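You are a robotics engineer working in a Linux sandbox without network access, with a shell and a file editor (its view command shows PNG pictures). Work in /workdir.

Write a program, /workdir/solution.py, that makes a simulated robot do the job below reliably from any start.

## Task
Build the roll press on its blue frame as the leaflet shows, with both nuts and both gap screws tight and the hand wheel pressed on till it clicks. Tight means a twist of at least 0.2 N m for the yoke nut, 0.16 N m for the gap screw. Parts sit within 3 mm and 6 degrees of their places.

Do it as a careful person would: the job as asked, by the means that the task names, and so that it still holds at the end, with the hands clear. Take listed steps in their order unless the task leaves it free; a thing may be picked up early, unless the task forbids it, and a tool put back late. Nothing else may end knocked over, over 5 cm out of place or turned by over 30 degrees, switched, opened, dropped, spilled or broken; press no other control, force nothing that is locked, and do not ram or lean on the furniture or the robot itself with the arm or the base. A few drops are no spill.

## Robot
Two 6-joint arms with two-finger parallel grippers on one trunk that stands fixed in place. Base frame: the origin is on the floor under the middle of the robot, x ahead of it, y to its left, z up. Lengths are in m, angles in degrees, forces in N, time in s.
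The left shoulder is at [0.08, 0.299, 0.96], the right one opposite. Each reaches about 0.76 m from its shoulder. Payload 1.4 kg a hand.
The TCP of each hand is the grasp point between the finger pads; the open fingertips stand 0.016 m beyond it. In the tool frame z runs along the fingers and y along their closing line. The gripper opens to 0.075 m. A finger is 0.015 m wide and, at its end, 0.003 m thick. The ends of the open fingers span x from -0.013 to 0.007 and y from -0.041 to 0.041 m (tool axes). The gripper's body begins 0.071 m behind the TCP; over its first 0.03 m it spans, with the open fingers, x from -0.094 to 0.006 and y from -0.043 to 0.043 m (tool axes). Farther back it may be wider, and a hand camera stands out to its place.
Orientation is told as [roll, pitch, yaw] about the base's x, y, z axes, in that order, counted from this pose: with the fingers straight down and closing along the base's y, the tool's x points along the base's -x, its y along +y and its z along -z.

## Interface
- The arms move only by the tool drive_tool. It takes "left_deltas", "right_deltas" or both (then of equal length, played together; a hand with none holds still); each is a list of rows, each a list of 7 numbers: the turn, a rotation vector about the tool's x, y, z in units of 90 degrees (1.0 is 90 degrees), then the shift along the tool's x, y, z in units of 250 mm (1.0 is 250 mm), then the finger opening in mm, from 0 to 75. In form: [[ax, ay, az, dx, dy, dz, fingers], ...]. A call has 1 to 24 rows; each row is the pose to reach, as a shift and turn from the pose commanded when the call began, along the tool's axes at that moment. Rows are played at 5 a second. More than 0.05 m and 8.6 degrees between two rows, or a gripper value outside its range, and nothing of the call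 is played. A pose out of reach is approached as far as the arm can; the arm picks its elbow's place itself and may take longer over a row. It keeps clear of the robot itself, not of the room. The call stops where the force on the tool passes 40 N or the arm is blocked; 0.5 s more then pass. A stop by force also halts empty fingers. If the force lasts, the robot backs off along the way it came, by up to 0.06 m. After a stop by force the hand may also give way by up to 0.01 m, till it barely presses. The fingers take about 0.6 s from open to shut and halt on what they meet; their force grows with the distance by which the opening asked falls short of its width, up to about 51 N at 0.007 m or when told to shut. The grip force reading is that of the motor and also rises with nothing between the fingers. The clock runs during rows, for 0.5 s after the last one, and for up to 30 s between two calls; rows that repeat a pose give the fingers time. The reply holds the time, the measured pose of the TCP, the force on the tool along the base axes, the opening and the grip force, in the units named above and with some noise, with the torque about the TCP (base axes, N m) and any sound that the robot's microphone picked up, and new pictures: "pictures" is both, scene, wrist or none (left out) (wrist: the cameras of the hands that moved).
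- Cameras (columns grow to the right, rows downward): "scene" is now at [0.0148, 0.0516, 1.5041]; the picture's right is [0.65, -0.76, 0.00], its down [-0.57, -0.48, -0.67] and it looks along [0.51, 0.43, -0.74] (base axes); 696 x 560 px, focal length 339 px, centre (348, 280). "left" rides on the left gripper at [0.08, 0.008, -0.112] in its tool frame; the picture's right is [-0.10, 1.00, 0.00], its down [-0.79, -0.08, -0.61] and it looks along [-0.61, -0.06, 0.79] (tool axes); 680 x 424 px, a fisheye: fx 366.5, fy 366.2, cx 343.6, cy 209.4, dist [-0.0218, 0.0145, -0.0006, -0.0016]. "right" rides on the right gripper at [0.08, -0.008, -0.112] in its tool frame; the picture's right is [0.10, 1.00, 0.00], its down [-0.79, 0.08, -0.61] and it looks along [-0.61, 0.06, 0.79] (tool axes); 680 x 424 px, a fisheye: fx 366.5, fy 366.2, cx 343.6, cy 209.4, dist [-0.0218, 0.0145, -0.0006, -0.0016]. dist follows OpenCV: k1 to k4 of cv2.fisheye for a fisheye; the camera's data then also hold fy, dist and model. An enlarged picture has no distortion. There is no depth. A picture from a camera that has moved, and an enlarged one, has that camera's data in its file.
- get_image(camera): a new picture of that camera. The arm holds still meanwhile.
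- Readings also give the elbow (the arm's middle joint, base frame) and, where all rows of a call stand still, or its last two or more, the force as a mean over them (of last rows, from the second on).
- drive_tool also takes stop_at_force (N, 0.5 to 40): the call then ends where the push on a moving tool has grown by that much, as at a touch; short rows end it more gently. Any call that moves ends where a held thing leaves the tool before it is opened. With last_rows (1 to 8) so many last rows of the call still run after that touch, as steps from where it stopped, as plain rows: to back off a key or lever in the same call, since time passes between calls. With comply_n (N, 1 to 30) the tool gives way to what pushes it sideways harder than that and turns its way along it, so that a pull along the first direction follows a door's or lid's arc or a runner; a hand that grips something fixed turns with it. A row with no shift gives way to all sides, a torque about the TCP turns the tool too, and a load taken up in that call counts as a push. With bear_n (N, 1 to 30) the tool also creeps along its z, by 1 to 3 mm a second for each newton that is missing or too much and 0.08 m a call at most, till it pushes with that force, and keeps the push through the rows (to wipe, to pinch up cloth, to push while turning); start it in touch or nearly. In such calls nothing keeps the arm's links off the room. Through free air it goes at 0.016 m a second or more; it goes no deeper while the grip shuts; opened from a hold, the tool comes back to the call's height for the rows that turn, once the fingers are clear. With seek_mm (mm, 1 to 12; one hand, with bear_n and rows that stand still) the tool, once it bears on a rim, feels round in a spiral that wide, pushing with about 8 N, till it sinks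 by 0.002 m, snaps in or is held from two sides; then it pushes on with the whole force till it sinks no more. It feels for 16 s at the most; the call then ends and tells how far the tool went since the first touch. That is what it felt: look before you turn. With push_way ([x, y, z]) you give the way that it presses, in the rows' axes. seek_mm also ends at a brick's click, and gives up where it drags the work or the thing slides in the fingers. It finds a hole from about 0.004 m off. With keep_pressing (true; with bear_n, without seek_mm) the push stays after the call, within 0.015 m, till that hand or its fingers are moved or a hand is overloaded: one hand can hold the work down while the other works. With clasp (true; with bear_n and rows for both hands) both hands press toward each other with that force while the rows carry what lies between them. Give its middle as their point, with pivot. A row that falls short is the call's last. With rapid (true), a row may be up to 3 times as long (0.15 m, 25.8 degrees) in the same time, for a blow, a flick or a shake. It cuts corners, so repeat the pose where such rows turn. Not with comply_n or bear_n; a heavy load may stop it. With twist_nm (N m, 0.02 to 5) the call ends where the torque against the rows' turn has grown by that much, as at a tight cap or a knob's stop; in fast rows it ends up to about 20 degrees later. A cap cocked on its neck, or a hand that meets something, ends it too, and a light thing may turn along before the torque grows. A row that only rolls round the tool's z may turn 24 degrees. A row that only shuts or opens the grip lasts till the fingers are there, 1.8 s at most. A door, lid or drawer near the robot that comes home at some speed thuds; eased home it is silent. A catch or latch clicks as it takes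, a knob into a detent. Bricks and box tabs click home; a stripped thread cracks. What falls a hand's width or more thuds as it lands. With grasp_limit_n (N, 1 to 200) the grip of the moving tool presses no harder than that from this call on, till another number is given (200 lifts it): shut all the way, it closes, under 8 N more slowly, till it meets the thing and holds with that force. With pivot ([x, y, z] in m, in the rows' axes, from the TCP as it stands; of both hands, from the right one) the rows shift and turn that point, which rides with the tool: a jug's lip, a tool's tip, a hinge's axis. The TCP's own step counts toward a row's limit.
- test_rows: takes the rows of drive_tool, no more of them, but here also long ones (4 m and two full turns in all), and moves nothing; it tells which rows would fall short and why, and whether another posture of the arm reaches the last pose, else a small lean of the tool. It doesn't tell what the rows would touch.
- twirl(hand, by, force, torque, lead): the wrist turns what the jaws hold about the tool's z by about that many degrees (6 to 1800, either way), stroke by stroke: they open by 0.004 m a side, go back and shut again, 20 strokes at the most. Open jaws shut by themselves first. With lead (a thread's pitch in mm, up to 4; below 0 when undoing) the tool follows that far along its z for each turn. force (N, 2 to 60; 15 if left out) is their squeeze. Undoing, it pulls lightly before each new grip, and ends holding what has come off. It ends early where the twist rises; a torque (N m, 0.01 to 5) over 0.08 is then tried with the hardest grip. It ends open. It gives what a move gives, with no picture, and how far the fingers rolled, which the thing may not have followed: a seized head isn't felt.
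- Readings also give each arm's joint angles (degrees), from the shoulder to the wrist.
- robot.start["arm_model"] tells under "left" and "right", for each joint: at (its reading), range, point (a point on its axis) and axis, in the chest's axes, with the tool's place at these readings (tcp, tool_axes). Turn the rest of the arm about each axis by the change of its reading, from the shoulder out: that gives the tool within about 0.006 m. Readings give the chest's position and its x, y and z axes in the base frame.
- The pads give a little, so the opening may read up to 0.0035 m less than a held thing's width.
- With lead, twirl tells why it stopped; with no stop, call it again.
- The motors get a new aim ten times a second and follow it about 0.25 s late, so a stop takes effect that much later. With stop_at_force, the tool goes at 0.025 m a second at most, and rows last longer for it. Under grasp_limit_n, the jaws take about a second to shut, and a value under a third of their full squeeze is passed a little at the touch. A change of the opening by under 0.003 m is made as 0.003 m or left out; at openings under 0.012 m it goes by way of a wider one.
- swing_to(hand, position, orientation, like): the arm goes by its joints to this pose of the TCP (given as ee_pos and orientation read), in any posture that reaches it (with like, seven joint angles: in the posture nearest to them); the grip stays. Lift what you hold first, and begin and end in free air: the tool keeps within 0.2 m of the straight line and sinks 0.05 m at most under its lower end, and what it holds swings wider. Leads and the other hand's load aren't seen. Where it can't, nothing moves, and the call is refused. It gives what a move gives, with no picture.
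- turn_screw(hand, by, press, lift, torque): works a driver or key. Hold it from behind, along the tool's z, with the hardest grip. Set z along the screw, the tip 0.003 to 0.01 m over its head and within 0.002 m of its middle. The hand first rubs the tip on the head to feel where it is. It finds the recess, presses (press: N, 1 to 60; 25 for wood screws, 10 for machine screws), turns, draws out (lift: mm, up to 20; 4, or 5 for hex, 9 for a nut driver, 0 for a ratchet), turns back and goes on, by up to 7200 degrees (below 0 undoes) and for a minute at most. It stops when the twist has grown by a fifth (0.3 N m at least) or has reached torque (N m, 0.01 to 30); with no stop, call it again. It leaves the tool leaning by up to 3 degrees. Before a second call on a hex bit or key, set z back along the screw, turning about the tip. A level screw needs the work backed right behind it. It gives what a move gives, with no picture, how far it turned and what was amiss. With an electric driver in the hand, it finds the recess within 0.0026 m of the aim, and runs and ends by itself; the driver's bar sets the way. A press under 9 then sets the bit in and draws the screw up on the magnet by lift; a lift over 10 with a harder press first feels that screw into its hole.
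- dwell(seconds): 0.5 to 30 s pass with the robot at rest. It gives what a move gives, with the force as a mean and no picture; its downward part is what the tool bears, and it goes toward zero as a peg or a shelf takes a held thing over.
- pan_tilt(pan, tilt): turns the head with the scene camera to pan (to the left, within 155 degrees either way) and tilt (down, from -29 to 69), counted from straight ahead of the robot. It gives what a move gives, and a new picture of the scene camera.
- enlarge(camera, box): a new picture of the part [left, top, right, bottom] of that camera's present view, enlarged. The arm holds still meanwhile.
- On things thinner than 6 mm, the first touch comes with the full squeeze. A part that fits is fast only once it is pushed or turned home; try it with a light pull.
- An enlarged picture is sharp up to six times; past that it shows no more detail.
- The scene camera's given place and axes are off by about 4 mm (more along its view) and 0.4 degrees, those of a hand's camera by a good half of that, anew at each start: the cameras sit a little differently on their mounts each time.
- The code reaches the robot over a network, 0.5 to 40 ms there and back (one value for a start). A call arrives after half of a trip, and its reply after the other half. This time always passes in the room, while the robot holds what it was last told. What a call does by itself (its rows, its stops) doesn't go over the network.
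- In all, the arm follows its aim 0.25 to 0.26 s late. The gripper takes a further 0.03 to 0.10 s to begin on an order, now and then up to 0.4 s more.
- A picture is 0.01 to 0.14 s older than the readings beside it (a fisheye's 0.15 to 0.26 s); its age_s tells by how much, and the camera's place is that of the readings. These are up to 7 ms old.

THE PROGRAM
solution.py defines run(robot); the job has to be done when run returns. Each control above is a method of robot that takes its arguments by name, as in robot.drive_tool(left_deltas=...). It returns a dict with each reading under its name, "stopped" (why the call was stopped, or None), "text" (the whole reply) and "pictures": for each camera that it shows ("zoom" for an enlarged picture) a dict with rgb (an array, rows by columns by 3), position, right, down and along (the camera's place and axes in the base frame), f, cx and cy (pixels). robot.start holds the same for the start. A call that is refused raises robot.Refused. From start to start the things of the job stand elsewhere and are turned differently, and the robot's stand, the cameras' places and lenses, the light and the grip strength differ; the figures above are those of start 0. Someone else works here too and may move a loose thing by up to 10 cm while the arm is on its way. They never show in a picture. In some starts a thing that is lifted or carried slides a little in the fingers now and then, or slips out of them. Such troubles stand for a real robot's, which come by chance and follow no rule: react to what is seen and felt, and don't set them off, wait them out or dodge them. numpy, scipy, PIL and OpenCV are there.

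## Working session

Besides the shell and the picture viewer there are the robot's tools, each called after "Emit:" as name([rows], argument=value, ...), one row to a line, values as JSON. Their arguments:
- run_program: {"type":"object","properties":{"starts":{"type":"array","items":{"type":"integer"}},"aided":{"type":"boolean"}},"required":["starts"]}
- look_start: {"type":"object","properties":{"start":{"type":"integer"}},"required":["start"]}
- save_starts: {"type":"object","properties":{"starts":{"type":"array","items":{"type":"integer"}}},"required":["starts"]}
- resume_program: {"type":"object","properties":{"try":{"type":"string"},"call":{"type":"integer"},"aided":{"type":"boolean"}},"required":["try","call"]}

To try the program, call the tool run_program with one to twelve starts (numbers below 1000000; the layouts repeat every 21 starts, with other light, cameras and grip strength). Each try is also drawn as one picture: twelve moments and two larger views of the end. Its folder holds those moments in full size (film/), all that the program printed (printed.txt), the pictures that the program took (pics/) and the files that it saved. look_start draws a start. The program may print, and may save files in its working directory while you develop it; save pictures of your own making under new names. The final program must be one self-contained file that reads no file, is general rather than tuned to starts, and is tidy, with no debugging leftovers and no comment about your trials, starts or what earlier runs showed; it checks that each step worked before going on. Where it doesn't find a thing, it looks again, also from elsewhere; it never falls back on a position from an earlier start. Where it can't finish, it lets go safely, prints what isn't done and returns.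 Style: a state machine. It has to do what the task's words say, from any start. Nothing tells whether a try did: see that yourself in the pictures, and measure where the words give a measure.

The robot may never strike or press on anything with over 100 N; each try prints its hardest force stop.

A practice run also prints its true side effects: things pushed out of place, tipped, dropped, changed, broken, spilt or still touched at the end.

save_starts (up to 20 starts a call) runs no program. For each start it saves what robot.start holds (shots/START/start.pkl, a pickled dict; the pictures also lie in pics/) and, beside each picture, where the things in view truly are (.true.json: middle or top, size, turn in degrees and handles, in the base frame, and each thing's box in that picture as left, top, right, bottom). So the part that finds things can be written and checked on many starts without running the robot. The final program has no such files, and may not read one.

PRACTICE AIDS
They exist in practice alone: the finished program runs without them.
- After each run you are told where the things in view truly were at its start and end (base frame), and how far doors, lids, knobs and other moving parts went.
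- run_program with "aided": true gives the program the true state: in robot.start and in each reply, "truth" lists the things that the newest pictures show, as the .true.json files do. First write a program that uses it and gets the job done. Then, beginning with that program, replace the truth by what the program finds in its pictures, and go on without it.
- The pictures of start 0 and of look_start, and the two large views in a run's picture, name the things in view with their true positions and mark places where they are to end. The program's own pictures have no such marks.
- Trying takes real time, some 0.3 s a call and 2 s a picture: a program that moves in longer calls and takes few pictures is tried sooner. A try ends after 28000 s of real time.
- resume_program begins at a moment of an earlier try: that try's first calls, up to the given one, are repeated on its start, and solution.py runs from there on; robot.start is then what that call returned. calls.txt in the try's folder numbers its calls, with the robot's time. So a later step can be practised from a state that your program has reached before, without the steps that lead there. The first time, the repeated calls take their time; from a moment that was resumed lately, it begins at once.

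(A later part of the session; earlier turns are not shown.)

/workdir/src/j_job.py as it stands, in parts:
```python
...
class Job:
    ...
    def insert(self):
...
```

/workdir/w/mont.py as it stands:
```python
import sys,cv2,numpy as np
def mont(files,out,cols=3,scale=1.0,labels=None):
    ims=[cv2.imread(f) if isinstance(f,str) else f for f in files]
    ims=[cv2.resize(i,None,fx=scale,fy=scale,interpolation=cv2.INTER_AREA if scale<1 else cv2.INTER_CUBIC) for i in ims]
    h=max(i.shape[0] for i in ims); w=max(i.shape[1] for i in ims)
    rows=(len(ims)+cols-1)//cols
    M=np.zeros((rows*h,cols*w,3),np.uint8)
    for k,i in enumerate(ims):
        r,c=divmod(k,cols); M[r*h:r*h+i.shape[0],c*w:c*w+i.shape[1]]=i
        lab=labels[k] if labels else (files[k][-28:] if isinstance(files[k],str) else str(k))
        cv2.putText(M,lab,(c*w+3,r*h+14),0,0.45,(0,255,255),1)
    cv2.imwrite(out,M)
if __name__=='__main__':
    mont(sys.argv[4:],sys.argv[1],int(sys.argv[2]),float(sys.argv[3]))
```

```bash
cd /workdir && cat src/f_arm.py; sed -n 286,480p src/j_job.py
```

```text
# ---------------------------------------------------------------- moving an arm

class Trouble(Exception):
    """A step did not work."""


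FRICTION = np.array([0.42, 0.34, 0.1, 0.85, 0.88, 0.9]) * DEG  # how far each joint trails its aim, unloaded
FRICTION_RISE = np.array([0.12, 0.117, 0.155, 0.33, 0.33, 0.33]) * DEG  # and how much farther for each N m
MASSES = [(1, (0, 0, 0.13), 1.47), (2, (0.12, 0, 0.054), 0.98), (3, (0.055, 0, 0), 0.47), (4, (0.03, 0, 0), 0.4),
          (5, (0.09, 0, -0.005), 0.75)]  # link, place on it, kg
STIFFNESS = np.array([80.0, 80, 80, 10, 10, 10])  # of the motors, N m per radian
RIGIDITY = np.array([1500.0, 1500, 1500, 400, 200, 200])  # of the links, whose bending no reading shows
PLAY = 0.21 * DEG  # half of the first joint's backlash, which no reading shows either
SCATTER = np.array([0.2, 0.25, 0.2, 0.2, 0.15, 0.15]) * DEG  # of a joint's smallest moves
STRAIGHTEST = FOREARM_BEND + 10 * DEG
USUAL = np.array([0, 27, 94, 61, 90, 0]) * DEG
JOINT = np.eye(6)
ELBOW = np.array([0, -0.5, 1, -0.5, 0, 0])  # the joints' step that draws the hand in toward the shoulder

# What the pictures teach about an arm: where its base stands, the errors of its joint readings, the error
# of its camera's mount, a rest that changes with the posture, and where the first joint lies in its backlash.
BASE, OFFSETS, LENS, LOCAL, SLACK = slice(0, 3), slice(3, 9), slice(9, 15), slice(15, 21), 21
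DOUBTS = np.r_[[8 * MM] * 3, np.array([1.5, 1.5, 1.5, 4, 3, 3]) * DEG, [2.5 * MM] * 3, [0.3 * DEG] * 3,
               [1.2 * MM] * 3, [0.2 * DEG] * 3, 0.15 * DEG]


class Load:
    """A part in a hand: its width between the fingers, and its pose as the hand camera sees it."""

    def __init__(self, kind, width, seen):
        self.kind, self.width, self.seen = kind, width, seen


class Arm:
    """One arm in the press frame's coordinates. It aims past each joint's friction, and learns its own errors."""

    def __init__(self, robot, hand):
        self.robot, self.hand, self.base = robot, hand, np.eye(4)
        self.lens = View(robot.start["pictures"][hand])
        self.mount = inv(read_pose(robot.start, hand)) @ self.lens.told
        self.state, self.doubt = np.zeros(len(DOUBTS)), np.diag(DOUBTS ** 2)
        self.q, self.sag = read_joints(robot.start, hand), np.zeros(6)
        self.aim, self.aim_known = forward(hand, self.q), False
        self.opening, self.load, self.weight, self.centre = 75 * MM, None, 0.0, np.zeros(3)
        self.trims = np.zeros((2, 6))  # what the friction differs by, for rising and for falling angles
        self.bend = self.q[2]  # the angle that the elbow was last led to
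        self.heard, self.trail = "", []  # the sounds so far, and the joint angles that it has lately passed through
        self.note(robot.start)

    # ---- where it is

    def stand(self, base):
        """Set where the robot stands. The readings are made to fit best in the usual posture, whatever the joints' errors."""
        self.base = base
        mix = np.eye(len(DOUBTS))
        mix[BASE, OFFSETS] = -self.slopes(USUAL)[:3]
        self.doubt = mix @ np.diag(DOUBTS ** 2) @ mix.T
        self.sight_fingers()

    def sight_fingers(self):
        """Learn the error of the camera's mount from where the first picture shows the fingers."""
        fingers = finger_outlines(self.robot.start[self.hand + "_grip_width"])
        prior = np.linalg.inv(carried_over(inv(self.mount), self.doubt[LENS, LENS]))
        fit = search_pose(fingers, np.eye(4), prior, self.lens.at(self.mount), [], 7 * MM)
        note("fingers", self.hand, round(fit.share, 2), pose_step(np.eye(4), fit.T) / UNITS)  # DEV
        if fit.share > 0.65:
            self.state[LENS] = pose_step(self.mount, inv(fit.T) @ self.mount)
            self.doubt[LENS, LENS] = carried_over(self.mount, np.linalg.inv(fit.info) + np.linalg.inv(spread(0.3, 0.02)))

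    def angles(self, state=None):
        return self.q + self.sag + (self.state if state is None else state)[SLACK] * JOINT[0]

    def tool(self, q=None, state=None):
        q, x = self.angles(state) if q is None else q, self.state if state is None else state
        return shifted(step_pose(self.base @ forward(self.hand, q + x[OFFSETS]), x[LOCAL]), x[BASE])

    def eye(self, state=None):
        """The camera's pose in tool axes."""
        return step_pose(self.mount, (self.state if state is None else state)[LENS])

    def camera(self, state=None):
        return self.tool(state=state) @ self.eye(state)

    def solve(self, T):
        """The joint angles for a tool pose or for many, and how far they keep from their limits (below 0: out of reach)."""
        x = self.state
        q, span = inverse(self.hand, inv(self.base) @ step_pose(shifted(T, -x[BASE]), -x[LOCAL]))
        q = q - x[OFFSETS]
        room = np.minimum(q - JOINT_RANGE[:, 0], JOINT_RANGE[:, 1] - q).min(-1)
        return q, np.min([room, 0.75 * (q[..., 2] - STRAIGHTEST), 100 * (UPPER_ARM + FOREARM - 1 * MM - span)], 0)

    def reaching(self, T, point):
        """The joint angles for a tool pose that is leant outward about a point as far as the arm's reach requires."""
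        q, room = self.solve(np.array([turned(T, point, -lean * DEG * self.across()) for lean in np.arange(0, 2.5, 0.1)]))
        return q[np.argmax(np.r_[room[:-1], 1] > 0)]

    def across(self):
        """The level direction at a right angle to the arm, to its left."""
        return self.slopes(self.q)[3:, 1]

    def stretch(self):
        """From 0 for a well bent elbow to 1 for a nearly straight one."""
        return float(ramp(-self.q[2], -55 * DEG, -30 * DEG))

    def slopes(self, q, point=None):
        """How a point of the tool and the tool's axes move with the joints, in the frame's axes."""
        J = np.kron(np.eye(2), self.base[:3, :3]) @ jacobian(self.hand, q + self.state[OFFSETS])
        if point is not None:
            J[:3] -= skew(point - self.tool(q)[:3, 3]) @ J[3:]
        return J

    def effort(self, q, push=0.0):
        """The joints' torques for the load in the hand and for a push (force and torque) of the tool."""
        lift = self.weight * EZ
        return self.slopes(q).T @ (np.r_[lift, np.cross(self.tool(q)[:3, :3] @ self.centre, lift)] + push)

    def friction(self, q, push=0.0):
        frames, axes = links(self.hand, q + self.state[OFFSETS])
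        torques = self.effort(q, push)
        for link, place, mass in MASSES:
            for j in range(link + 1):
                torques[j] += np.cross(apply(frames[link], place) - frames[j][:3, 3], 9.81 * mass * EZ) @ axes[j]
        return FRICTION + FRICTION_RISE * np.abs(torques) + (self.trims[0] - self.trims[1]) / 2

    def note(self, reply, way=()):
        """Take in a reply; `way` lists the first joint's angles on the way there."""
        q = read_joints(reply, self.hand)
        turns = np.diff([self.q[0], *way, q[0]])
        keep = np.ones(len(DOUBTS))
        keep[LOCAL] = np.exp(-norm(q - self.q))
        self.state = self.state * keep
        for turn in turns:
            slack = self.state[SLACK]
            self.state[SLACK] = np.clip(slack - turn, min(slack, -PLAY), max(slack, PLAY))
        if np.abs(turns[-3:]).max() > 1.5 * DEG:
            self.state[SLACK] *= 0.3
        keep[SLACK] = np.exp(-(np.abs(turns).sum() / (0.8 * DEG)) ** 2)
        self.doubt = self.doubt * np.outer(keep, keep) + np.diag((1 - keep ** 2) * DOUBTS ** 2)
        self.q, self.sag, self.width = q, -self.effort(q) / RIGIDITY, reply[self.hand + "_grip_width"]
        self.force = self.base[:3, :3] @ reply.get(self.hand + "_mean force", reply[self.hand + "_ft_force"])
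        self.torque = self.base[:3, :3] @ reply[self.hand + "_ft_torque"]
        self.stopped, self.moving = reply.get("stopped"), True
        self.trail = self.trail[-200:] + [q]
        self.heard += str(reply.get("heard", ""))
        if self.stopped:
            self.aim, self.aim_known = forward(self.hand, q), False
        if self.load and (self.width < 3 * MM or "left the tool" in str(self.stopped)):
            self.unload()
            raise Trouble("a part slipped out of the fingers")
        if self.load and self.width < self.load.width - 6 * MM:
            self.load.width = self.width
            raise Trouble("a part turned in the fingers")

    # ---- what it holds

    def take(self, kind, hold):
        """The fingers have shut on a part, with the tool at `hold` in the part's axes."""
        self.load = Load(kind, self.width, inv(hold @ self.eye()))
        self.weight, self.centre = kind.weight, apply(inv(hold), kind.centre)

    def unload(self):
        self.load, self.weight = None, 0.0

    def hold(self):
        return inv(self.eye() @ self.load.seen)

    def held(self):
        return self.camera() @ self.load.seen

    # ---- moving

    def swing(self, q):
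        """Go by the robot's own path."""
        T = forward(self.hand, q)
        reply = self.robot.swing_to(hand=self.hand, position=T[:3, 3].tolist(), orientation=told_orientation(T))
        self.aim, self.aim_known, self.bend = T, True, q[2]
        self.note(reply)

    def anchor(self):
        """Where the motors' aim is in doubt, as after a stop, set it anew."""
        if not self.aim_known:
            self.swing(self.resting(self.angles()))

    def wait(self):
        before = self.tool()
        self.note(self.robot.dwell(seconds=0.5))
        self.moving = norm((self.tool() - before)[:3, 3]) > 1.5 * MM
        trace("wait", self, drift=pose_step(before, self.tool()))  # DEV

    def send(self, aims, way=(), opening=None, **options):
        """Play aims for the motors, one a row; rows are added where they lie too far apart. The fingers move first."""
        last, rows = self.aim, [] if opening is None else [self.aim]
        self.opening = self.opening if opening is None else opening
        for q in aims:
            step = pose_step(last, forward(self.hand, q))
            n = int(max(np.linalg.norm(step.reshape(2, 3), axis=1) / (48 * MM, 8.4 * DEG))) + 1
            rows += [step_pose(last, step * (i + 1) / n) for i in range(n)]
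            last = rows[-1]
        for chunk in np.array_split(range(len(rows)), (len(rows) + 23) // 24):
            steps = [pose_step(self.aim, rows[i]) for i in chunk]
            deltas = [np.r_[step[3:] / (90 * DEG), step[:3] / 0.25, self.opening / MM].tolist() for step in steps]
            self.aim = rows[chunk[-1]]
            self.note(self.robot.drive_tool(**{self.hand + "_deltas": deltas}, **options), way)
            way = ()
            if self.stopped:
                break

    def resting(self, q):
        """The aim under which the joints stay at these angles. Friction bears part of a heavy load."""
        effort = self.effort(q)
        borne = 0.5 * ramp(self.weight, 4, 6) * np.sign(effort) * self.friction(q) * (0, 1, 1, 1, 0, 0)
        return self.aiming(q, 0) - borne

    def aiming(self, q, way, push=0.0):
        """The aim under which the joints, each moving its way, come to these angles."""
        return q + self.effort(q) / RIGIDITY + self.effort(q, push) / STIFFNESS + self.trims.mean(0) + way * self.friction(q, push)

    def leading(self, route, push=0.0):
        """For the steps of a route: which way each joint goes, the motors' angles, and the aims that bring them there."""
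        steps = np.diff(route, axis=0)
        ways = np.sign(steps) * (np.abs(steps) > 0.01 * DEG) * (np.ptp(route, axis=0) > 0.04 * DEG)
        for before, way in zip(ways, ways[1:]):
            way[way == 0] = before[way == 0]
        motors = route[1:] + np.where(ways[:, :1] == 0, -self.state[SLACK], ways[:, :1] * PLAY) * JOINT[0]
        return ways, motors, np.array([self.aiming(*row) for row in zip(motors, ways, np.broadcast_to(push, ways.shape))])

    def follow(self, route, push=0.0, free=True, **options):
        """Lead the joints through these angles, as near as the elbow allows, and leave them free of strain.
        A free move refines the trims. A stretched elbow slips easily; where it is to rest, it keeps its aim."""
        route = np.vstack([self.angles(), route])
        route[1:] += np.maximum(STRAIGHTEST - route[1:, 2:3], 0) * ELBOW
        self.bend = route[-1, 2] if np.ptp(route[:, 2]) > 0 else self.bend
        slip = self.stretch() * np.clip(route[-1, 2] - self.bend, -2 * DEG, 2 * DEG) * JOINT[2]
        ways, motors, aims = self.leading(route, push)
        if len(aims) > 1:
            aims = [aims[0] - route[1] + route[0], *aims, aims[-1]]
        trail = self.trail
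        self.send([*aims, aims[-1], self.resting(motors[-1])] - slip, motors[:-1, 0], **options)
        if not self.stopped:
            self.trail = trail + list(route[1:-1]) + [self.q]
        if free and not self.stopped and np.abs(self.angles() - route[-1]).max() > 2 * DEG:
            self.wait()
        trace("follow", self, route=route, ways=ways, push=push, trims=self.trims.copy())  # DEV
        if free and not self.stopped and np.abs(self.angles() - route[-1]).max() > (3.5 + 3 * self.stretch()) * DEG:
            self.aim_known = False
            self.anchor()
        elif free and not self.stopped:
            stuck = np.abs(self.angles() - route[0]) < 0.04 * DEG
            short = np.clip(motors[-1] - self.q - self.sag, -0.5 * DEG, 0.5 * DEG)
            change = (0.5 * short + 0.05 * DEG * stuck * ways[-1]) * (1 if len(ways) == 1 else 0.5) * (1 - 0.7 * self.stretch())
            self.trims = np.clip(self.trims + change * np.array([ways[-1] > 0, ways[-1] < 0]), -1.2 * DEG, 1.2 * DEG)

    def line(self, T, stride=12 * MM):
        """The joint angles along the straight way to a pose."""
        start = self.tool()
        step = pose_step(start, T)
        n = int(max(norm(step[:3]) / stride, norm(step[3:]) / (4 * DEG))) + 1
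        return [self.solve(step_pose(start, step * (i + 1) / n))[0] for i in range(n)]

    def go(self, T, stride=12 * MM, **options):
        self.follow(self.line(T, stride), **options)

    def miss(self, T, point):
        """The shift of a point that rides with the tool (given at the goal), and the turn, that are left to do."""
        D = T @ inv(self.tool())
        return np.r_[point - apply(inv(D), point), rotvec(D[:3, :3])]

    def settle(self, T, point, weights, tries, more=4):
        """Creep up on a pose until the weighted miss is under 1 (after so many tries, a little more will do),
        and tell the miss that is left. Each move scatters, so few joints take part."""
        for moves in range(tries + more + 1):
            error = weights @ self.miss(T, point)
            if norm(error) < (1 if moves < tries else 1.6) or moves == tries + more:
                trace("settled", self, miss=self.miss(T, point), size=norm(error), tries=moves)  # DEV
                return norm(error)
            q = self.angles()
            J, stretched = weights @ self.slopes(q, point), 0.7 * DEG * self.stretch() * JOINT[2]
            choices = []
            for code in range(1, 64):
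                part = (code >> np.arange(6)) % 2 > 0
                step = np.zeros(6)
                step[part] = np.linalg.lstsq(J[:, part], error, rcond=None)[0]
                scatter = (J[:, part] * (SCATTER + stretched + 0.1 * np.abs(step))[part]) ** 2
                choices.append((norm(error - J @ step) ** 2 + 0.15 * scatter.sum() + 0.03 * part.sum(), code, step))
            self.follow([q + min(choices)[2]])

    def grip(self, opening, **options):
        self.opening = float(np.clip(opening, 0, 75 * MM))
        row = [0.0] * 6 + [self.opening / MM]
        self.note(self.robot.drive_tool(**{self.hand + "_deltas": [row] * 2}, **options))
        trace("grip", self)  # DEV

    # ---- looking

    def picture(self, points, least):
        extent = self.lens.extent
        uv = np.zeros((1, 2)) if points is None else np.clip(self.lens.at(self.camera()).project(points), 0, extent)
        if points is None or np.ptp(uv[:, 0]) > 0.9 * extent[0]:
            return View(self.robot.get_image(camera=self.hand)["pictures"][self.hand], self.camera())
        half = np.clip(np.ptp(uv, axis=0).max(), least, extent[1] - 4) / 2
        middle = np.clip((uv.min(0) + uv.max(0)) / 2, half, extent - half)
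        box = np.r_[middle - half, middle + half].astype(int).tolist()
        return View(self.robot.enlarge(camera=self.hand, box=box)["pictures"]["zoom"], self.camera())

    def look(self, points=None, least=110):
        """A picture of the hand camera at rest: all of it, or enlarged to the part that holds the points."""
        for _ in range(6):
            if self.moving:
                self.wait()
        return self.picture(points, least)

    def locate(self, view, shape, T, doubt, blockers, search, least, guesses=()):
        """Fit a thing that stands near the pose T; a good fit also improves the arm's calibration.
        The thing's own doubt grows where it is found unlikely far from T."""
        def apparent(state):
            return view.T @ inv(self.camera(state)) @ T

        def slopes(state):
            at = apparent(state)
            return np.array([pose_step(at, apparent(state + 1e-6 * e)) for e in np.eye(len(state))]).T * 1e6

        H = slopes(self.state)
        prior = np.linalg.inv(H @ self.doubt @ H.T + doubt)
        fit = search_pose(shape, T, prior, view, blockers, search, guesses)
        if fit.share < least:
            return fit
        step = pose_step(T, fit.T)
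        noise = doubt * max(1, step @ prior @ step / 15) ** 2 + np.linalg.inv(fit.info - prior + spread(100, 100)) + np.linalg.inv(spread(0.15, 0.03))
        state = self.state
        for _ in range(3):
            H = slopes(state)
            surprise = np.linalg.solve(H @ self.doubt @ H.T + noise, pose_step(apparent(state), fit.T) + H @ (state - self.state))
            state = self.state + self.doubt @ H.T @ surprise
        trace("locate", self, share=fit.share, step=pose_step(T, fit.T), chi=surprise @ (H @ self.doubt @ H.T + noise) @ surprise)  # DEV
        self.doubt = self.doubt - self.doubt @ H.T @ np.linalg.solve(H @ self.doubt @ H.T + noise, H @ self.doubt)
        self.state = state
        fit.T = self.camera() @ inv(view.T) @ fit.T
        view.T = self.camera()
        return fit
        if self.sight_part(4 * MM, 0.75) > 8 * MM:
            self.troubles.append(f"the {part.kind.name} does not stay in its place")
            arm.go(shifted(arm.tool(), hover))
            return self.choose
        T = part.T @ move.take
        if arm.settle(T, T[:3, 3], tolerance(1.5 * MM, 1.5 * MM, 2 * DEG, EZ), 10) > 1.6:
            raise Trouble(f"the fingers do not get round the {part.kind.name}")
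        arm.grip(0)
        note("width", arm.width / MM, move.grip.width / MM)  # DEV
        if abs(arm.width + 0.5 * MM - move.grip.width) > 3 * MM:
            raise Trouble(f"the grip on the {part.kind.name} failed")
        self.bench.parts.remove(part)
        arm.take(part.kind, step_pose(move.take, pose_step(T, arm.tool()) * (1, 0, 1, 0, 1, 0)))
        arm.go(shifted(arm.tool(), hover))
        return self.carry

    # ---- bringing it

    def hold(self):
        """The tool's pose in the axes of the held part, as that is to be turned in its seat."""
        hold = self.move.arm.hold()
        return self.move.seat.kind.own_turn(self.move.give[:3, :3] @ hold[:3, :3].T) @ hold

    def tool_for(self, rise):
        """The tool's pose that brings the held part to its seat, so far short of it."""
        return self.move.seat.at(rise) @ self.hold()

    def rise(self):
        return self.move.seat.rise(self.move.arm.held())

    def over_seat(self, arm):
        move = self.move
        return move.seat in self.seats and norm((move.seat.T @ move.give - arm.tool())[:2, 3]) < 40 * MM

    def landmark(self):
        """The shape by which a hand camera finds the frame at this stage, and the kinds of parts that it takes in."""
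        kinds = [seat.kind for seat in self.seats]
        if kinds[0] is TABLE:
            return PRESS, [HALF, DOUBLE, YOKE, *ROLLS, *THREADED]
        return (FRAME, []) if YOKE in kinds else (YOKED, [YOKE])

    def sight_press(self, arm, seat, part, search):
        """Fit the frame in a new picture, around the seat that is being filled by a part with this pose.
        Gives that picture, or None if it does not show the frame."""
        shape, kinds = self.landmark()
        scope, tries = around(apply(seat.at(seat.entry), seat.kind.shape.middle), 0.07, (-0.07, 0.03)), ((search, 0.3), (search + 12 * MM, 0.2))
        if shape is PRESS:  # the arm is at full stretch, where it bends and strays the most
            scope, tries = around(np.zeros(3), 0.075, (0.02, 0.14)), ((10 * MM, 0.38), (20 * MM, 0.3))
            arm.doubt[LOCAL, LOCAL] += np.linalg.inv(spread((3, 1.2, 3), 0.1))
        for reach, least in tries:
            others = [b for b in self.blockers(arm)[1:] if all(b[0] is not kind.shape for kind in kinds)]
            view = arm.look(scope)
            fit = arm.locate(view, shape, np.eye(4), np.zeros((6, 6)), others + [(seat.kind.shape, part, 2 * MM)], reach, least)
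            if fit.share >= least:
                return view
            note("  poor frame", fit.share)  # DEV
            arm.doubt[LOCAL, LOCAL] += np.linalg.inv(spread(3, 0.2))
        return None

    def sight_frame(self, search=3 * MM):
        if not self.sight_press(self.move.arm, self.move.seat, self.move.arm.held(), search):
            raise Trouble("the hand camera does not find the frame")

    def sight_held(self):
        """Fit the held part in a close picture, if need be as one that has slid or turned; tells whether it is seen."""
        arm, kind = self.move.arm, self.move.seat.kind
        T, grip, blockers = arm.held(), inv(arm.hold()), self.blockers(arm)
        nods = [inv(grip) @ turned(grip, 8 * MM * EZ, a * DEG * EY) for a in (-30, -20, -10, 10, 20, 30)]
        if seen_edges(kind.shape, T, arm.lens.at(arm.camera()), blockers)[4].sum() < 15:
            return False
        for margin, doubt, guesses in ((4 * MM, spread((2, 1, 2), (0.7, 2, 0.7)), []), (15 * MM, spread((6, 1.5, 6), (2, 15, 2)), nods)):
            view = arm.look(np.vstack([apply(shifted(T, margin * e), kind.shape.cloud) for e in (EZ, -EZ, EY, -EY, EX, -EX)]), 70)
            info = np.linalg.inv(carried_over(grip, np.linalg.inv(doubt)) + np.outer(kind.spin, kind.spin) * (8 * DEG) ** 2)
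            fit = search_pose(kind.shape, arm.held(), info, view, self.blockers(arm), margin + MM, kind.guesses + guesses)
            note("held", round(fit.share, 2), fit.count, pose_step(arm.held(), fit.T) / UNITS)  # DEV
            if fit.share >= self.least_share(kind):
                arm.load.seen = inv(view.T) @ fit.T
                return True
        return False

    def revise(self):
        """Make sure that the part can be put in as it now lies in the fingers."""
        seat = self.move.seat
        slide = pose_step(seat.T @ self.move.give, self.tool_for(0))
        if norm(slide[:3]) > 5 * MM or norm(slide[3:]) > 6 * DEG:
            move = revised_move(self.move, self.bench)
            note("revised", slide / UNITS, move and move.release / MM)  # DEV
            if move is None:
                raise Trouble(f"the {seat.name} has slid in the fingers")
            self.move = move

    def carry(self):
        arm, seat = self.move.arm, self.move.seat
        self.travel(arm, self.tool_for(seat.approach))
        if seat not in self.seats:
            return self.lay_down
        self.sight_frame(10 * MM)
        if not self.sight_held():
            raise Trouble(f"the {seat.name} is not seen in the fingers")
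        self.revise()
        if seat.kind is TABLE:
            return self.slide_on
        weights = tolerance(1.5 * MM, 8 * MM, 2 * DEG, seat.way, seat.T[:3, :3] @ seat.kind.spin[3:])
        arm.settle(self.tool_for(seat.approach), seat.tip(seat.approach), weights, 3)
        return self.insert

    def put_back(self):
        """Take a part that cannot be put in as it is held back to the bench."""
        move = self.move
        arm, part = move.arm, move.part
        if self.over_seat(arm):
            self.glide(move.seat.approach, move.give)
        self.move = best_set_down(move, self.bench)
        if self.move is None:
            arm.take(part.kind, move.take)
            self.move = Move(arm, move.grip, part, move.take, spare_seat(part.kind, part.T), move.take, 0.0)
        return self.carry

    def lay_down(self):
        """Set the part on the bench. One that has turned too far in the fingers is left to right itself there."""
        move = self.move
        arm, seat, seen = move.arm, move.seat, move.arm.load.seen
        self.sight_held()
        if Spot([arm], seat.kind, seat.T, self.bench.solids(), present_holds(arm)).best(move.grip)[0] == np.inf:
            arm.load.seen = seen
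        arm.go(self.tool_for(8 * MM))
        arm.settle(self.tool_for(6 * MM), seat.tip(6 * MM), tolerance(3 * MM, 2 * MM, 2 * DEG, EZ), 3)
        self.advance(-2 * MM, 1.5)
        T = arm.held()
        arm.unload()
        arm.grip(move.grip.wide)
        self.bench.add(Part(seat.kind, shifted(seat.T, (apply(T, seat.kind.shape.middle) - apply(seat.T, seat.kind.shape.middle)) * (1, 1, 0)),
                            move.part.stand if seat.T is move.part.T else None))
        arm.go(shifted(arm.tool(), seat.approach * EZ))
        return self.choose

    # ---- putting it in

    def lead(self):
        """The joints' step that advances the held part by a metre, and where that takes the part. As few joints as
        possible share in it: friction then holds the others where they are."""
        arm, way = self.move.arm, self.move.seat.way
        J = arm.slopes(arm.angles(), arm.held()[:3, 3])[:3]
        joints = [1] if way[2] < 0 else [0] if abs(unit(J[:, 0]) @ way) > 0.9 else [0, 3]
        step = np.linalg.lstsq(J[:, joints], way, rcond=None)[0] @ JOINT[joints]
        step /= way @ J @ step
        return step, J @ step

    def advance(self, rise, push=None):
        """Move the held part in or out, up to this rise; with a push, it may meet something."""
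        arm, way = self.move.arm, self.move.seat.way
        options = {} if push is None else dict(push=pushing(push * way), free=False)
        arm.follow([arm.angles() + (self.rise() - rise) * self.lead()[0]], **options)

    def align(self, shift):
        """Creep to where an advance leads the part into its guides, until a picture confirms the place."""
        arm, seat = self.move.arm, self.move.seat
        lever = {YOKE: 70, LOWER_ROLL: 40, UPPER_ROLL: 40, WHEEL: 27}.get(seat.kind, 20)
        for _ in range(4):
            if self.rise() < seat.entry + 2 * MM:
                self.advance(seat.entry + STANDOFF)
            arm.anchor()
            self.sight_frame()
            line = self.lead()[1]
            start = shift - STANDOFF * line
            T, point = shifted(self.tool_for(seat.entry), start), seat.tip(seat.entry) + start
            weights = tolerance(0.7 * MM, 4 * MM, 0.7 / lever, unit(line), seat.T[:3, :3] @ seat.kind.spin[3:])
            if norm(weights @ arm.miss(T, point)) < 1:
                return
            miss = arm.settle(T, point, weights, 6)
        if miss > 5:
            raise Trouble(f"the {seat.name} cannot be lined up")

    def depth(self):
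        """How far the held part is in its guides, allowing for the bending of the arm under its push."""
        arm, seat = self.move.arm, self.move.seat
        push = max(0.0, -(arm.force + arm.weight * EZ) @ seat.way)
        return seat.entry - self.rise() - push * (seat.way @ arm.slopes(arm.angles())[:3]) ** 2 @ (2 / RIGIDITY)

    def dive(self):
        """Lead the part into its guides; tells whether it went in."""
        arm, seat = self.move.arm, self.move.seat
        if seat.kind in (NUT, SCREW, WHEEL):
            self.advance(seat.entry - 7 * MM, 2.5)
            self.sight_press(arm, seat, arm.held(), 3 * MM)
            note("dive", offset(self), (seat.entry - self.rise()) / MM, self.move.arm.force)  # DEV
            return seat.entry - self.rise() > (3 if seat.kind is WHEEL else 1.3) * MM
        for push in (0, 2.5, 5):
            self.advance(seat.entry - 7 * MM, push)
            note("dive", offset(self), self.depth() / MM, self.move.arm.force)  # DEV
            if self.depth() > min(4 * MM, max(2.5 * MM, seat.entry - self.move.release)):
                return True
        return False

    def feelers(self):
```

```bash
cd /workdir && grep -n "def \|DEV\[" w/devlib.py | head -40; grep -n "\[90[789]\|\[91[01]\|\[93[2-8]" runs/060_start223/notes.txt | cut -c1-200; python3 - <<'E'
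import pickle
L=pickle.load(open('/workdir/runs/060_start223/log.pkl','rb'))
print(type(L), len(L))
for e in (L if isinstance(L,list) else [])[:3]: print(str(e)[:300])
E
```

```text
6:def note(*a):
8:        print(f"[{DEV['n']} {DEV['t']:.0f}s]", *[round(float(x), 3) if isinstance(x, (float, np.floating)) else x for x in a], file=f)
9:def trace(tag, arm, **k):
10:    DEV["log"].append(dict(tag=tag, n=DEV["n"], hand=arm.hand, q=arm.q.copy(), angles=arm.angles(), state=arm.state.copy(), wrench=np.r_[arm.force, arm.torque], weight=arm.weight, width=arm.width, **k))
13:def replay(shape, T, info, view, blockers, search, fit):
14:    if DEV.get("kept") == (DEV["n"], id(shape)): return
15:    DEV["kept"] = (DEV["n"], id(shape))
18:    with open(f"k{DEV['n']:04d}_{name[0].replace(' ', '')}.pkl", "wb") as f: Saver(f).dump((shape, T, info, v, blockers, search, fit))
19:def _names():
24:    d[id(DEV["robot"])] = ("r", 0); d.pop(id(None), None)
31:def converted(job):
50:    def persistent_id(s, o):
56:    def persistent_load(s, p):
57:        return {"g": lambda k: globals().get(k, Old), "s": OLD_SHAPES.get, "t": OLD_STANDS.get, "K": lambda i: KINDS[i], "S": lambda i: KINDS[i].shape, "G": lambda k: KINDS[k[0]].grips[k[1]], "r": lambda k: DEV["robot"], "v": lambda k: k, "h": lambda k: gripper_shape(*k)}[p[0]](p[1])
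59:def gripper_shape(*k):
62:    def __init__(s, robot): s.r = robot; s.start = robot.start; s.Refused = robot.Refused
63:    def __getattr__(s, name):
64:        def call(**k):
65:            r = getattr(s.r, name)(**k); DEV["n"] += 1; DEV["t"] = r.get("t", DEV["t"])
67:                if name in ("enlarge", "get_image"): DEV["last"] = (DEV["n"], cam)
69:            if r.get("truth"): DEV["truth"] = r["truth"]
75:def checkpoint(job, state):
82:    with open(f"c{DEV['n']:04d}_{name}.ck", "wb") as f: Saver(f).dump((job, name, DEV["n"]))
84:    pickle.dump(DEV["log"], open("log.pkl", "wb"))
86:def develop(robot):
87:    DEV["robot"] = Counting(robot)
90:            job, name, DEV["n"] = Loader(open(RESUME, "rb")).load()
99:            job = Job(DEV["robot"]); job.run(job.begin)
103:    pickle.dump(DEV["log"], open("log.pkl", "wb"))
106:def snap(job, arm=None, at=None, r=0.05, tag=""):
111:    if v is not None: cv2.imwrite(f"s{DEV['n']:04d}_scene{tag}.jpg", v.rgb[:, :, ::-1])
113:        v = arm.look(around(at, 0.6 * r, (-0.6 * r, 0.6 * r)), 70); cv2.imwrite(f"s{DEV['n']:04d}_hand{tag}.jpg", v.rgb[::-1, ::-1, ::-1])
114:def brief(r):
117:def offset(job):
120:def keep_views(views):
125:    with open(f"v{DEV['n']:04d}.pkl", "wb") as f: Saver(f).dump(out)
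126:def true_off(arm):
128:    DEV["truth"] = []; arm.robot.get_image(camera="scene")
129:    things = DEV["truth"].get("things", []) if isinstance(DEV["truth"], dict) else DEV["truth"]
11:[907 2025s] lined [ 2.05  1.88 23.91  0.81 -1.16  0.21] 23.922 [([2.0, 1.3, 25.3], -90.0, 1)]
12:[909 2029s]   swept [ 0.47  0.13  9.18  0.35 -0.69  0.06] 26.911 [ 3.99  2.42 -1.  ] [([0.0, 0.3, 9.3], -90.0, 2)]
13:[911 2030s]   swept [ 5.84  3.61 26.75  1.25 -2.09  0.08] 24.018 [-2.09 -1.81 -1.3 ] [([5.0, 3.3, 28.3], -90.0, 1)]
27:[933 2056s]   swept [ 1.21  0.94  4.2  -0.15  0.69 -0.05] 27.586 [-3.89 -2.72  0.5 ] [([1.0, 0.3, 6.3], -90.0, 2)]
28:[935 2057s]   swept [ 7.23  4.97 24.07  0.74 -0.68 -0.01] 21.602 [ 1.6   0.81 -1.  ] [([4.0, 2.3, 21.3], -90.0, 1)]
29:[938 2059s]   locate 0.55 [ 0.63  1.5   1.48  0.12 -0.02 -0.04] chi 1.4
<class 'list'> 83
{'tag': 'wait', 'n': 896, 'hand': 'right', 'q': array([0.5565728 , 1.22159736, 0.53574765, 0.55701178, 1.96516617,
       0.3118331 ]), 'angles': array([0.55984607, 1.22180706, 0.53587441, 0.55717217, 1.96508481,
       0.31183331]), 'state': array([ 6.68436681e-03, -6.30438687e-03, -1.09160789e-03,
{'tag': 'locate', 'n': 897, 'hand': 'right', 'q': array([0.5565728 , 1.22159736, 0.53574765, 0.55701178, 1.96516617,
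       0.3118331 ]), 'angles': array([0.55984607, 1.22180706, 0.53587441, 0.55717217, 1.96508481,
       0.31183331]), 'state': array([ 6.68436681e-03, -6.30438687e-03, -1.09160789e-0
{'tag': 'follow', 'n': 898, 'hand': 'right', 'q': array([0.57249766, 1.13824201, 0.67550919, 0.41537911, 2.01594988,
       0.28606137]), 'angles': array([0.57095091, 1.13845407, 0.67564105, 0.41555831, 2.01585997,
       0.28606224]), 'state': array([ 6.67113641e-03, -6.28757891e-03, -1.07549292e-0
```

```bash
cd /workdir && sed -n 60,84p w/devlib.py; sed -n 112,135p w/devlib.py; cat src/e_arm.py; ls runs/060_start223 | head -50
```

```text
    s = _gripper_shape(*k); s.key = k; return s
class Counting:
    def __init__(s, robot): s.r = robot; s.start = robot.start; s.Refused = robot.Refused
    def __getattr__(s, name):
        def call(**k):
            r = getattr(s.r, name)(**k); DEV["n"] += 1; DEV["t"] = r.get("t", DEV["t"])
            for cam, p in r.get("pictures", {}).items():
                if name in ("enlarge", "get_image"): DEV["last"] = (DEV["n"], cam)
            if r.get("stopped"): note("STOPPED", name, r["stopped"])
            if r.get("truth"): DEV["truth"] = r["truth"]
            if r.get("heard"): note("HEARD", r["heard"])
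            for line in r["text"].splitlines():
                if "short" in line.lower(): note("SHORT", line[:160])
            return r
        return call
def checkpoint(job, state):
    name = state.__name__
    note("==", name, job.seats[0].name if job.seats else "")
    if job.wide is not None: job.wide.cache = {}
    wide = job.wide.rgb if job.wide is not None else None
    if job.wide is not None: job.wide.rgb = None
    for a in job.arms + job.hands: a.lens.rgb = None
    with open(f"c{DEV['n']:04d}_{name}.ck", "wb") as f: Saver(f).dump((job, name, DEV["n"]))
    if job.wide is not None: job.wide.rgb = wide
    pickle.dump(DEV["log"], open("log.pkl", "wb"))
    if arm is not None:
        v = arm.look(around(at, 0.6 * r, (-0.6 * r, 0.6 * r)), 70); cv2.imwrite(f"s{DEV['n']:04d}_hand{tag}.jpg", v.rgb[::-1, ::-1, ::-1])
def brief(r):
    return " | ".join(l for l in r["text"].splitlines() if not l.startswith(("left_", "right_", "t:", "chest", "head ")))[:500]

def offset(job):
    T, seat = job.move.arm.held(), job.move.seat
    return pose_step(seat.T, T @ inv(seat.kind.own_turn(seat.T[:3, :3].T @ T[:3, :3]))) / UNITS
def keep_views(views):
    out = []
    for view in views:
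        if view is not None:
            v = view.at(view.T); v.rgb = cv2.imencode(".jpg", view.rgb, [cv2.IMWRITE_JPEG_QUALITY, 96, cv2.IMWRITE_JPEG_SAMPLING_FACTOR, cv2.IMWRITE_JPEG_SAMPLING_FACTOR_444])[1]; v.cache = {}; out.append(v)
    with open(f"v{DEV['n']:04d}.pkl", "wb") as f: Saver(f).dump(out)
def true_off(arm):
    if not DEV.get("aided"): return ""
    DEV["truth"] = []; arm.robot.get_image(camera="scene")
    things = DEV["truth"].get("things", []) if isinstance(DEV["truth"], dict) else DEV["truth"]
    return [(np.round((np.array(x["centre"]) - (0.636 if x["centre"][0] > 0.59 else 0.544, 0.0097, 0.7937)) / MM, 1).tolist(), x["yaw"], x["tilt"]) for x in things if x["name"] == "feed table" and abs(x["centre"][1]) < 0.05 and x["centre"][2] > 0.785]
# ---------------------------------------------------------------- arm geometry

SIDE = {"left": 1, "right": -1}
JOINT_RANGE = np.array([[-148, 173], [-88, 118], [2, 175], [-88, 88], [2, 178], [-118, 118]]) * DEG
UPPER_ARM, FOREARM, FOREARM_BEND = 0.264, float(np.hypot(0.245, 0.06)), float(np.arctan2(0.06, 0.245))
TOOL_LEVEL = np.array([[0, 0, 1.0], [0, 1, 0], [-1, 0, 0]])
TOOL_DOWN = np.diag([-1.0, 1, -1])


def shoulder(hand):
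    return np.array([0.06, 0.3 * SIDE[hand], 0.96])


def links(hand, q):
    """The frames of the six joints and of the tool, and the joints' axes."""
    s = SIDE[hand]
    chain = [(shoulder(hand), -s * EZ, q[0]), ((0.02, 0, 0), EY, q[1]), ((0, 0, 0.264), EY, q[2] - np.pi / 2),
             ((0.245, 0, 0.06), EY, q[3]), ((0.074, 0, 0), s * EZ, q[4] - np.pi / 2), ((0, 0, 0), -s * EX, q[5])]
    T, frames, axes = np.eye(4), [], []
    for p, axis, angle in chain:
        T = T @ pose(p, rot(axis * angle))
        frames.append(T)
        axes.append(T[:3, :3] @ axis)
    return frames + [T @ pose((0.1663, 0, -0.044), TOOL_LEVEL)], np.array(axes)


def forward(hand, q):
    return links(hand, q)[0][-1]


def jacobian(hand, q):
    frames, axes = links(hand, q)
    arms = frames[-1][:3, 3] - np.array([f[:3, 3] for f in frames[:-1]])
    return np.hstack([np.cross(axes, arms), axes]).T


def inverse(hand, T):
    """The joint angles for a tool pose or for many, and the distance from shoulder to wrist that each takes."""
    s = SIDE[hand]
    x, y, z = np.moveaxis(T[..., :3, :] @ (-0.044, 0, -0.1663, 1) - shoulder(hand), -1, 0)
    swing = np.arctan2(y, x)
    M = np.moveaxis(T[..., :3, :3] @ TOOL_LEVEL.T, (-2, -1), (0, 1))
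    ahead, aside = M[0] * np.cos(swing) + M[1] * np.sin(swing), M[1] * np.cos(swing) - M[0] * np.sin(swing)
    pitch = np.arctan2(-M[2, 0], ahead[0])
    u, v = np.hypot(x, y) - 0.02 - 0.074 * np.cos(pitch), z + 0.074 * np.sin(pitch)
    span = np.hypot(u, v)
    inner = np.arccos(np.clip((UPPER_ARM ** 2 + FOREARM ** 2 - span ** 2) / (2 * UPPER_ARM * FOREARM), -1, 1))
    lift = np.arctan2(u, v) - np.arccos(np.clip((UPPER_ARM ** 2 + span ** 2 - FOREARM ** 2) / (2 * UPPER_ARM * span), -1, 1))
    elbow = np.pi - inner + FOREARM_BEND
    q = [-s * swing, lift, elbow, pitch - lift - elbow + np.pi / 2,
         np.pi / 2 + s * np.arcsin(np.clip(aside[0], -1, 1)), -s * np.arctan2(-aside[2], aside[1])]
    return np.stack(q, -1), span


def tool_axes(tilt, bearing):
    """Fingers leaning by `tilt` from straight down toward the direction `bearing`, closing level."""
    return rot(bearing * EZ) @ rot(-tilt * EY) @ TOOL_DOWN


def read_pose(reply, hand):
    R = Rotation.from_euler("xyz", reply[hand + "_orientation"], degrees=True).as_matrix()
    return pose(reply[hand + "_ee_pos"], R @ TOOL_DOWN)


def told_orientation(T):
    return Rotation.from_matrix(T[:3, :3] @ TOOL_DOWN).as_euler("xyz", degrees=True).tolist()


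def read_joints(reply, hand):
    """The motor angles, sharpened by the finer readings of the tool's and the elbow's place."""
    told = np.delete(reply[hand + "_joint angles"], 2) * DEG
    T, q = read_pose(reply, hand), told.copy()
    for _ in range(2):
        frames, axes = links(hand, q)
        elbow = np.zeros((3, 6))
        for j in range(2):
            elbow[:, j] = np.cross(axes[j], frames[2][:3, 3] - frames[j][:3, 3])
        J = jacobian(hand, q)
        A = np.vstack([J[:3] / (0.07 * MM), J[3:] / (0.04 * DEG), elbow / (0.4 * MM), np.eye(6) / (0.04 * DEG)])
        b = np.r_[(T[:3, 3] - frames[-1][:3, 3]) / (0.07 * MM), rotvec(T[:3, :3] @ frames[-1][:3, :3].T) / (0.04 * DEG),
                  (reply[hand + "_elbow"] - frames[2][:3, 3]) / (0.4 * MM), (told - q) / (0.04 * DEG)]
        q = q + np.linalg.lstsq(A, b, rcond=None)[0]
    return q
c0919_slide_on.ck
c0953_release.ck
c0954_pat.ck
c0959_inspect.ck
c0965_choose.ck
c0965_complete.ck
c0965_pick.ck
c0977_carry.ck
c0982_slide_on.ck
c1021_release.ck
c1022_pat.ck
c1027_inspect.ck
c1029_choose.ck
c1029_complete.ck
calls.txt
film
film.png
k0895_other.pkl
k0897_frame.pkl
k0900_frame.pkl
k0901_feedtable.pkl
k0906_frame.pkl
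k0913_frame.pkl
k0917_frame.pkl
k0918_feedtable.pkl
k0922_frame.pkl
k0926_frame.pkl
k0938_frame.pkl
k0943_frame.pkl
k0952_frame.pkl
k0961_feedtable.pkl
k0961_frame.pkl
k0965_feedtable.pkl
k0970_feedtable.pkl
k0974_feedtable.pkl
k0981_frame.pkl
k0982_feedtable.pkl
k0985_frame.pkl
k0988_frame.pkl
k0991_frame.pkl
k0994_frame.pkl
k1005_frame.pkl
k1009_frame.pkl
k1020_frame.pkl
k1029_feedtable.pkl
k1029_frame.pkl
log.pkl
notes.txt
pics
printed.txt
```

```bash
cd /workdir && cat w/t101.py | head -30; cat w/dev.py | head -40; cat > w/t102.py <<'E'
import sys; sys.path.insert(0,'/workdir/w')
import pickle, numpy as np
np.set_printoptions(precision=2, suppress=True, linewidth=200)
L=pickle.load(open('/workdir/runs/060_start223/log.pkl','rb'))
for e in L:
    if 900<=e['n']<=960:
        print(e['n'], e['tag'], np.degrees(e['angles']), ('route end', np.degrees(e['route'][-1]), 'trims', np.degrees(e['trims'][:,1:4]).round(2).tolist()) if 'route' in e else '', e['wrench'][:3])
E
python3 w/t102.py
```

```text
import pickle,numpy as np,sys
np.set_printoptions(precision=2,suppress=True,linewidth=190)
L=pickle.load(open(f'/workdir/runs/{sys.argv[1]}/log.pkl','rb'))
a,b=int(sys.argv[2]),int(sys.argv[3]); D=np.degrees
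f=lambda v:' '.join('%5.2f'%x if abs(x)>0.005 else '    .' for x in v)
for e in L:
    if a<=e['n']<=b and e['tag']=='follow':
        r=e['route']; t=D(e['trims']); print(e['n'],len(r),'w',f(D(r[-1]-r[0])[:5]),'|g',f(D(e['angles']-r[0])[:5]),'|up',f(t[0,:5]),'|dn',f(t[1,:5]))
import glob,os,pickle,json,sys
for _f in sorted(glob.glob('/workdir/src/*.py'))+['/workdir/w/devlib.py']: exec(compile(open(_f).read(),_f,'exec'))
def note(*a): print(*[round(float(x), 3) if isinstance(x, (float, np.floating)) else x for x in a])
def replay(*a): pass
np.set_printoptions(precision=2,suppress=True,linewidth=170)
sys.path.insert(0,'/workdir/w')
from mont import mont
def loadpic(f):
    f=f[:-4] if f.endswith('.png') else f
    p=pickle.load(open(f+'.pkl','rb')) if os.path.exists(f+'.pkl') else json.load(open(f+'.json'))
    p['rgb']=cv2.imread(f+'.png')[:,:,::-1].copy(); return p
def loadkept(f):
    a=list(Loader(open(f,'rb')).load()); a[3].rgb=cv2.imdecode(a[3].rgb,1); return a
def loadck(f): return converted(Loader(open(f,'rb')).load()[0])
def draw(view,items,flip=False,scale=1,crop=None,pad=25):
    im=cv2.resize(view.rgb[:,:,::-1],None,fx=scale,fy=scale,interpolation=cv2.INTER_CUBIC).copy(); allu=[]
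    for sh,T in items:
        P,_,_,col,cont,_=sh.outline(apply(inv(T),view.T[:3,3]))
        u=(view.project(apply(T,P))+.5)*scale-.5; allu.append(u)
        for q,c in zip(u,cont):
            if np.abs(q).max()<5000: cv2.circle(im,(int(q[0]*16),int(q[1]*16)),10,(0,255,0) if c else (255,0,255),-1,cv2.LINE_AA,4)
    if crop:
        u=allu[-1]; a=np.maximum(u.min(0)-pad,0).astype(int); b=(u.max(0)+pad).astype(int); im=im[a[1]:b[1],a[0]:b[0]]
    return im[::-1,::-1].copy() if flip else im
def drawres(v,shape,T,bl,scale=2,reach=5,flip=True):
    im=cv2.resize((255*(v.rgb/255)**.75).astype(np.uint8)[:,:,::-1],None,fx=scale,fy=scale,interpolation=cv2.INTER_CUBIC).copy()
    P,uv,nr,col,con,idx=seen_edges(shape,T,v,bl); off,w=nearest_edges(v,uv,nr,col,con,reach)
    for u,n,o,k,c in zip((uv+.5)*scale-.5,nr,off,w,con):
        a=tuple((u*16).astype(int)); b=tuple(((u+n*o*scale*4)*16).astype(int))
        if k>.05: cv2.line(im,a,b,(0,0,255),1,cv2.LINE_AA,4)
        cv2.circle(im,a,20,((0,255,0) if c else (255,0,255)) if k>.05 else (255,255,0),-1,cv2.LINE_AA,4)
    return im[::-1,::-1].copy() if flip else im
900 locate [ 32.71  65.24  38.71  23.81 115.5   16.39]  [ 0.91  0.38 -0.66]
903 follow [ 32.14  75.65  25.78  33.46 112.    19.43] ('route end', array([ 32.12,  75.99,  24.48,  34.32, 112.22,  19.49]), 'trims', [[-0.05, -0.39, -0.16], [-0.37, 0.16, 0.27]]) [-3.79 -2.62 -1.1 ]
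904 wait [ 32.14  75.7   23.99  34.4  112.09  19.4 ]  [-2.05 -1.78 -0.62]
905 wait [ 32.14  75.72  23.93  34.44 112.09  19.4 ]  [-2.55 -1.28 -0.68]
906 locate [ 32.14  75.72  23.93  34.44 112.09  19.4 ]  [-2.55 -1.28 -0.68]
912 wait [ 32.14  75.61  24.04  33.73 112.28  19.41]  [-2.46 -1.33 -0.63]
913 locate [ 32.14  75.61  24.04  33.73 112.28  19.41]  [-2.46 -1.33 -0.63]
915 follow [ 32.85  65.67  37.7   24.57 115.81  16.52] ('route end', array([ 32.88,  65.54,  37.26,  24.8 , 115.76,  16.6 ]), 'trims', [[-0.05, -0.43, -0.13], [-0.34, 0.16, 0.27]]) [ 2.69  2.61 -1.2 ]
916 wait [ 32.85  65.68  37.71  24.56 115.81  16.53]  [ 1.76  1.21 -0.42]
917 locate [ 32.85  65.68  37.71  24.56 115.81  16.53]  [ 1.76  1.21 -0.42]
920 follow [ 32.38  73.63  30.28  30.47 112.4   19.2 ] ('route end', array([ 32.38,  73.35,  30.49,  30.08, 112.91,  19.01]), 'trims', [[-0.05, -0.49, -0.13], [-0.36, 0.16, 0.3]]) [-1.5  -0.91 -0.2 ]
921 wait [ 32.38  73.62  30.22  30.5  112.35  19.18]  [ 0.18  0.4  -0.76]
922 locate [ 32.38  73.62  30.22  30.5  112.35  19.18]  [ 0.18  0.4  -0.76]
923 follow [ 32.37  73.45  30.22  30.5  112.7   19.2 ] ('route end', array([ 32.37,  73.62,  30.22,  30.5 , 112.79,  19.18]), 'trims', [[-0.07, -0.49, -0.16], [-0.36, 0.17, 0.3]]) [-2.99 -1.62 -0.3 ]
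923 settled [ 32.37  73.45  30.22  30.5  112.7   19.2 ]  [-2.99 -1.62 -0.3 ]
924 wait [ 32.37  73.44  29.91  30.7  112.68  19.18]  [-2.8  -1.79 -1.22]
925 wait [ 32.37  73.48  29.82  30.75 112.69  19.18]  [-2.48 -1.64 -0.51]
926 locate [ 32.37  73.48  29.82  30.75 112.69  19.18]  [-2.48 -1.64 -0.51]
936 wait [ 32.38  77.24  23.33  34.05 112.78  19.2 ]  [ 1.83  1.19 -1.17]
937 wait [ 32.38  77.23  23.33  34.05 112.78  19.2 ]  [ 1.54  1.06 -1.01]
938 locate [ 32.38  77.23  23.33  34.05 112.78  19.2 ]  [ 1.54  1.06 -1.01]
940 follow [ 32.47  74.54  29.19  30.88 113.17  19.17] ('route end', array([ 32.47,  74.03,  29.  ,  30.91, 112.96,  19.14]), 'trims', [[-0.07, -0.49, -0.16], [-0.36, 0.17, 0.3]]) [-3.18 -3.02 -0.5 ]
941 wait [ 32.47  74.55  28.8   31.19 113.2   19.19]  [-2.28 -1.52 -0.93]
942 wait [ 32.47  74.55  28.78  31.16 113.22  19.19]  [-2.02 -1.64 -1.23]
943 locate [ 32.47  74.55  28.78  31.16 113.22  19.19]  [-2.02 -1.64 -1.23]
951 wait [ 32.49  76.42  26.91  31.4  113.19  19.22]  [-3.67 -2.8   0.81]
952 locate [ 32.49  76.42  26.91  31.4  113.19  19.22]  [-3.67 -2.8   0.81]
954 grip [ 32.49  77.76  23.87  33.5  113.38  19.1 ]  [-3.07 -2.58  0.89]
955 follow [ 32.43  73.84  31.21  28.9  113.09  19.02] ('route end', array([ 32.3 ,  74.55,  29.53,  29.81, 112.87,  18.94]), 'trims', [[-0.11, -0.49, -0.15], [-0.36, 0.16, 0.3]]) [ 3.18  3.32 -1.1 ]
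956 grip [ 32.43  73.66  32.    28.21 112.8   19.13]  [-0.82 -0.12 -0.27]
957 follow [ 32.43  73.57  31.97  28.07 112.78  19.17] ('route end', array([ 32.43,  74.01,  32.  ,  28.21, 112.8 ,  19.13]), 'trims', [[-0.11, -0.49, -0.15], [-0.36, 0.16, 0.3]]) [-2.89 -1.61 -0.6 ]
959 follow [ 33.11  62.73  44.31  18.9  116.29  15.78] ('route end', array([ 33.14,  62.68,  44.3 ,  18.9 , 116.34,  15.92]), 'trims', [[-0.11, -0.49, -0.15], [-0.36, 0.16, 0.3]]) [ 2.79  1.61 -0.2 ]
960 wait [ 33.11  62.74  44.31  18.89 116.29  15.78]  [2.19 1.64 0.13]
```

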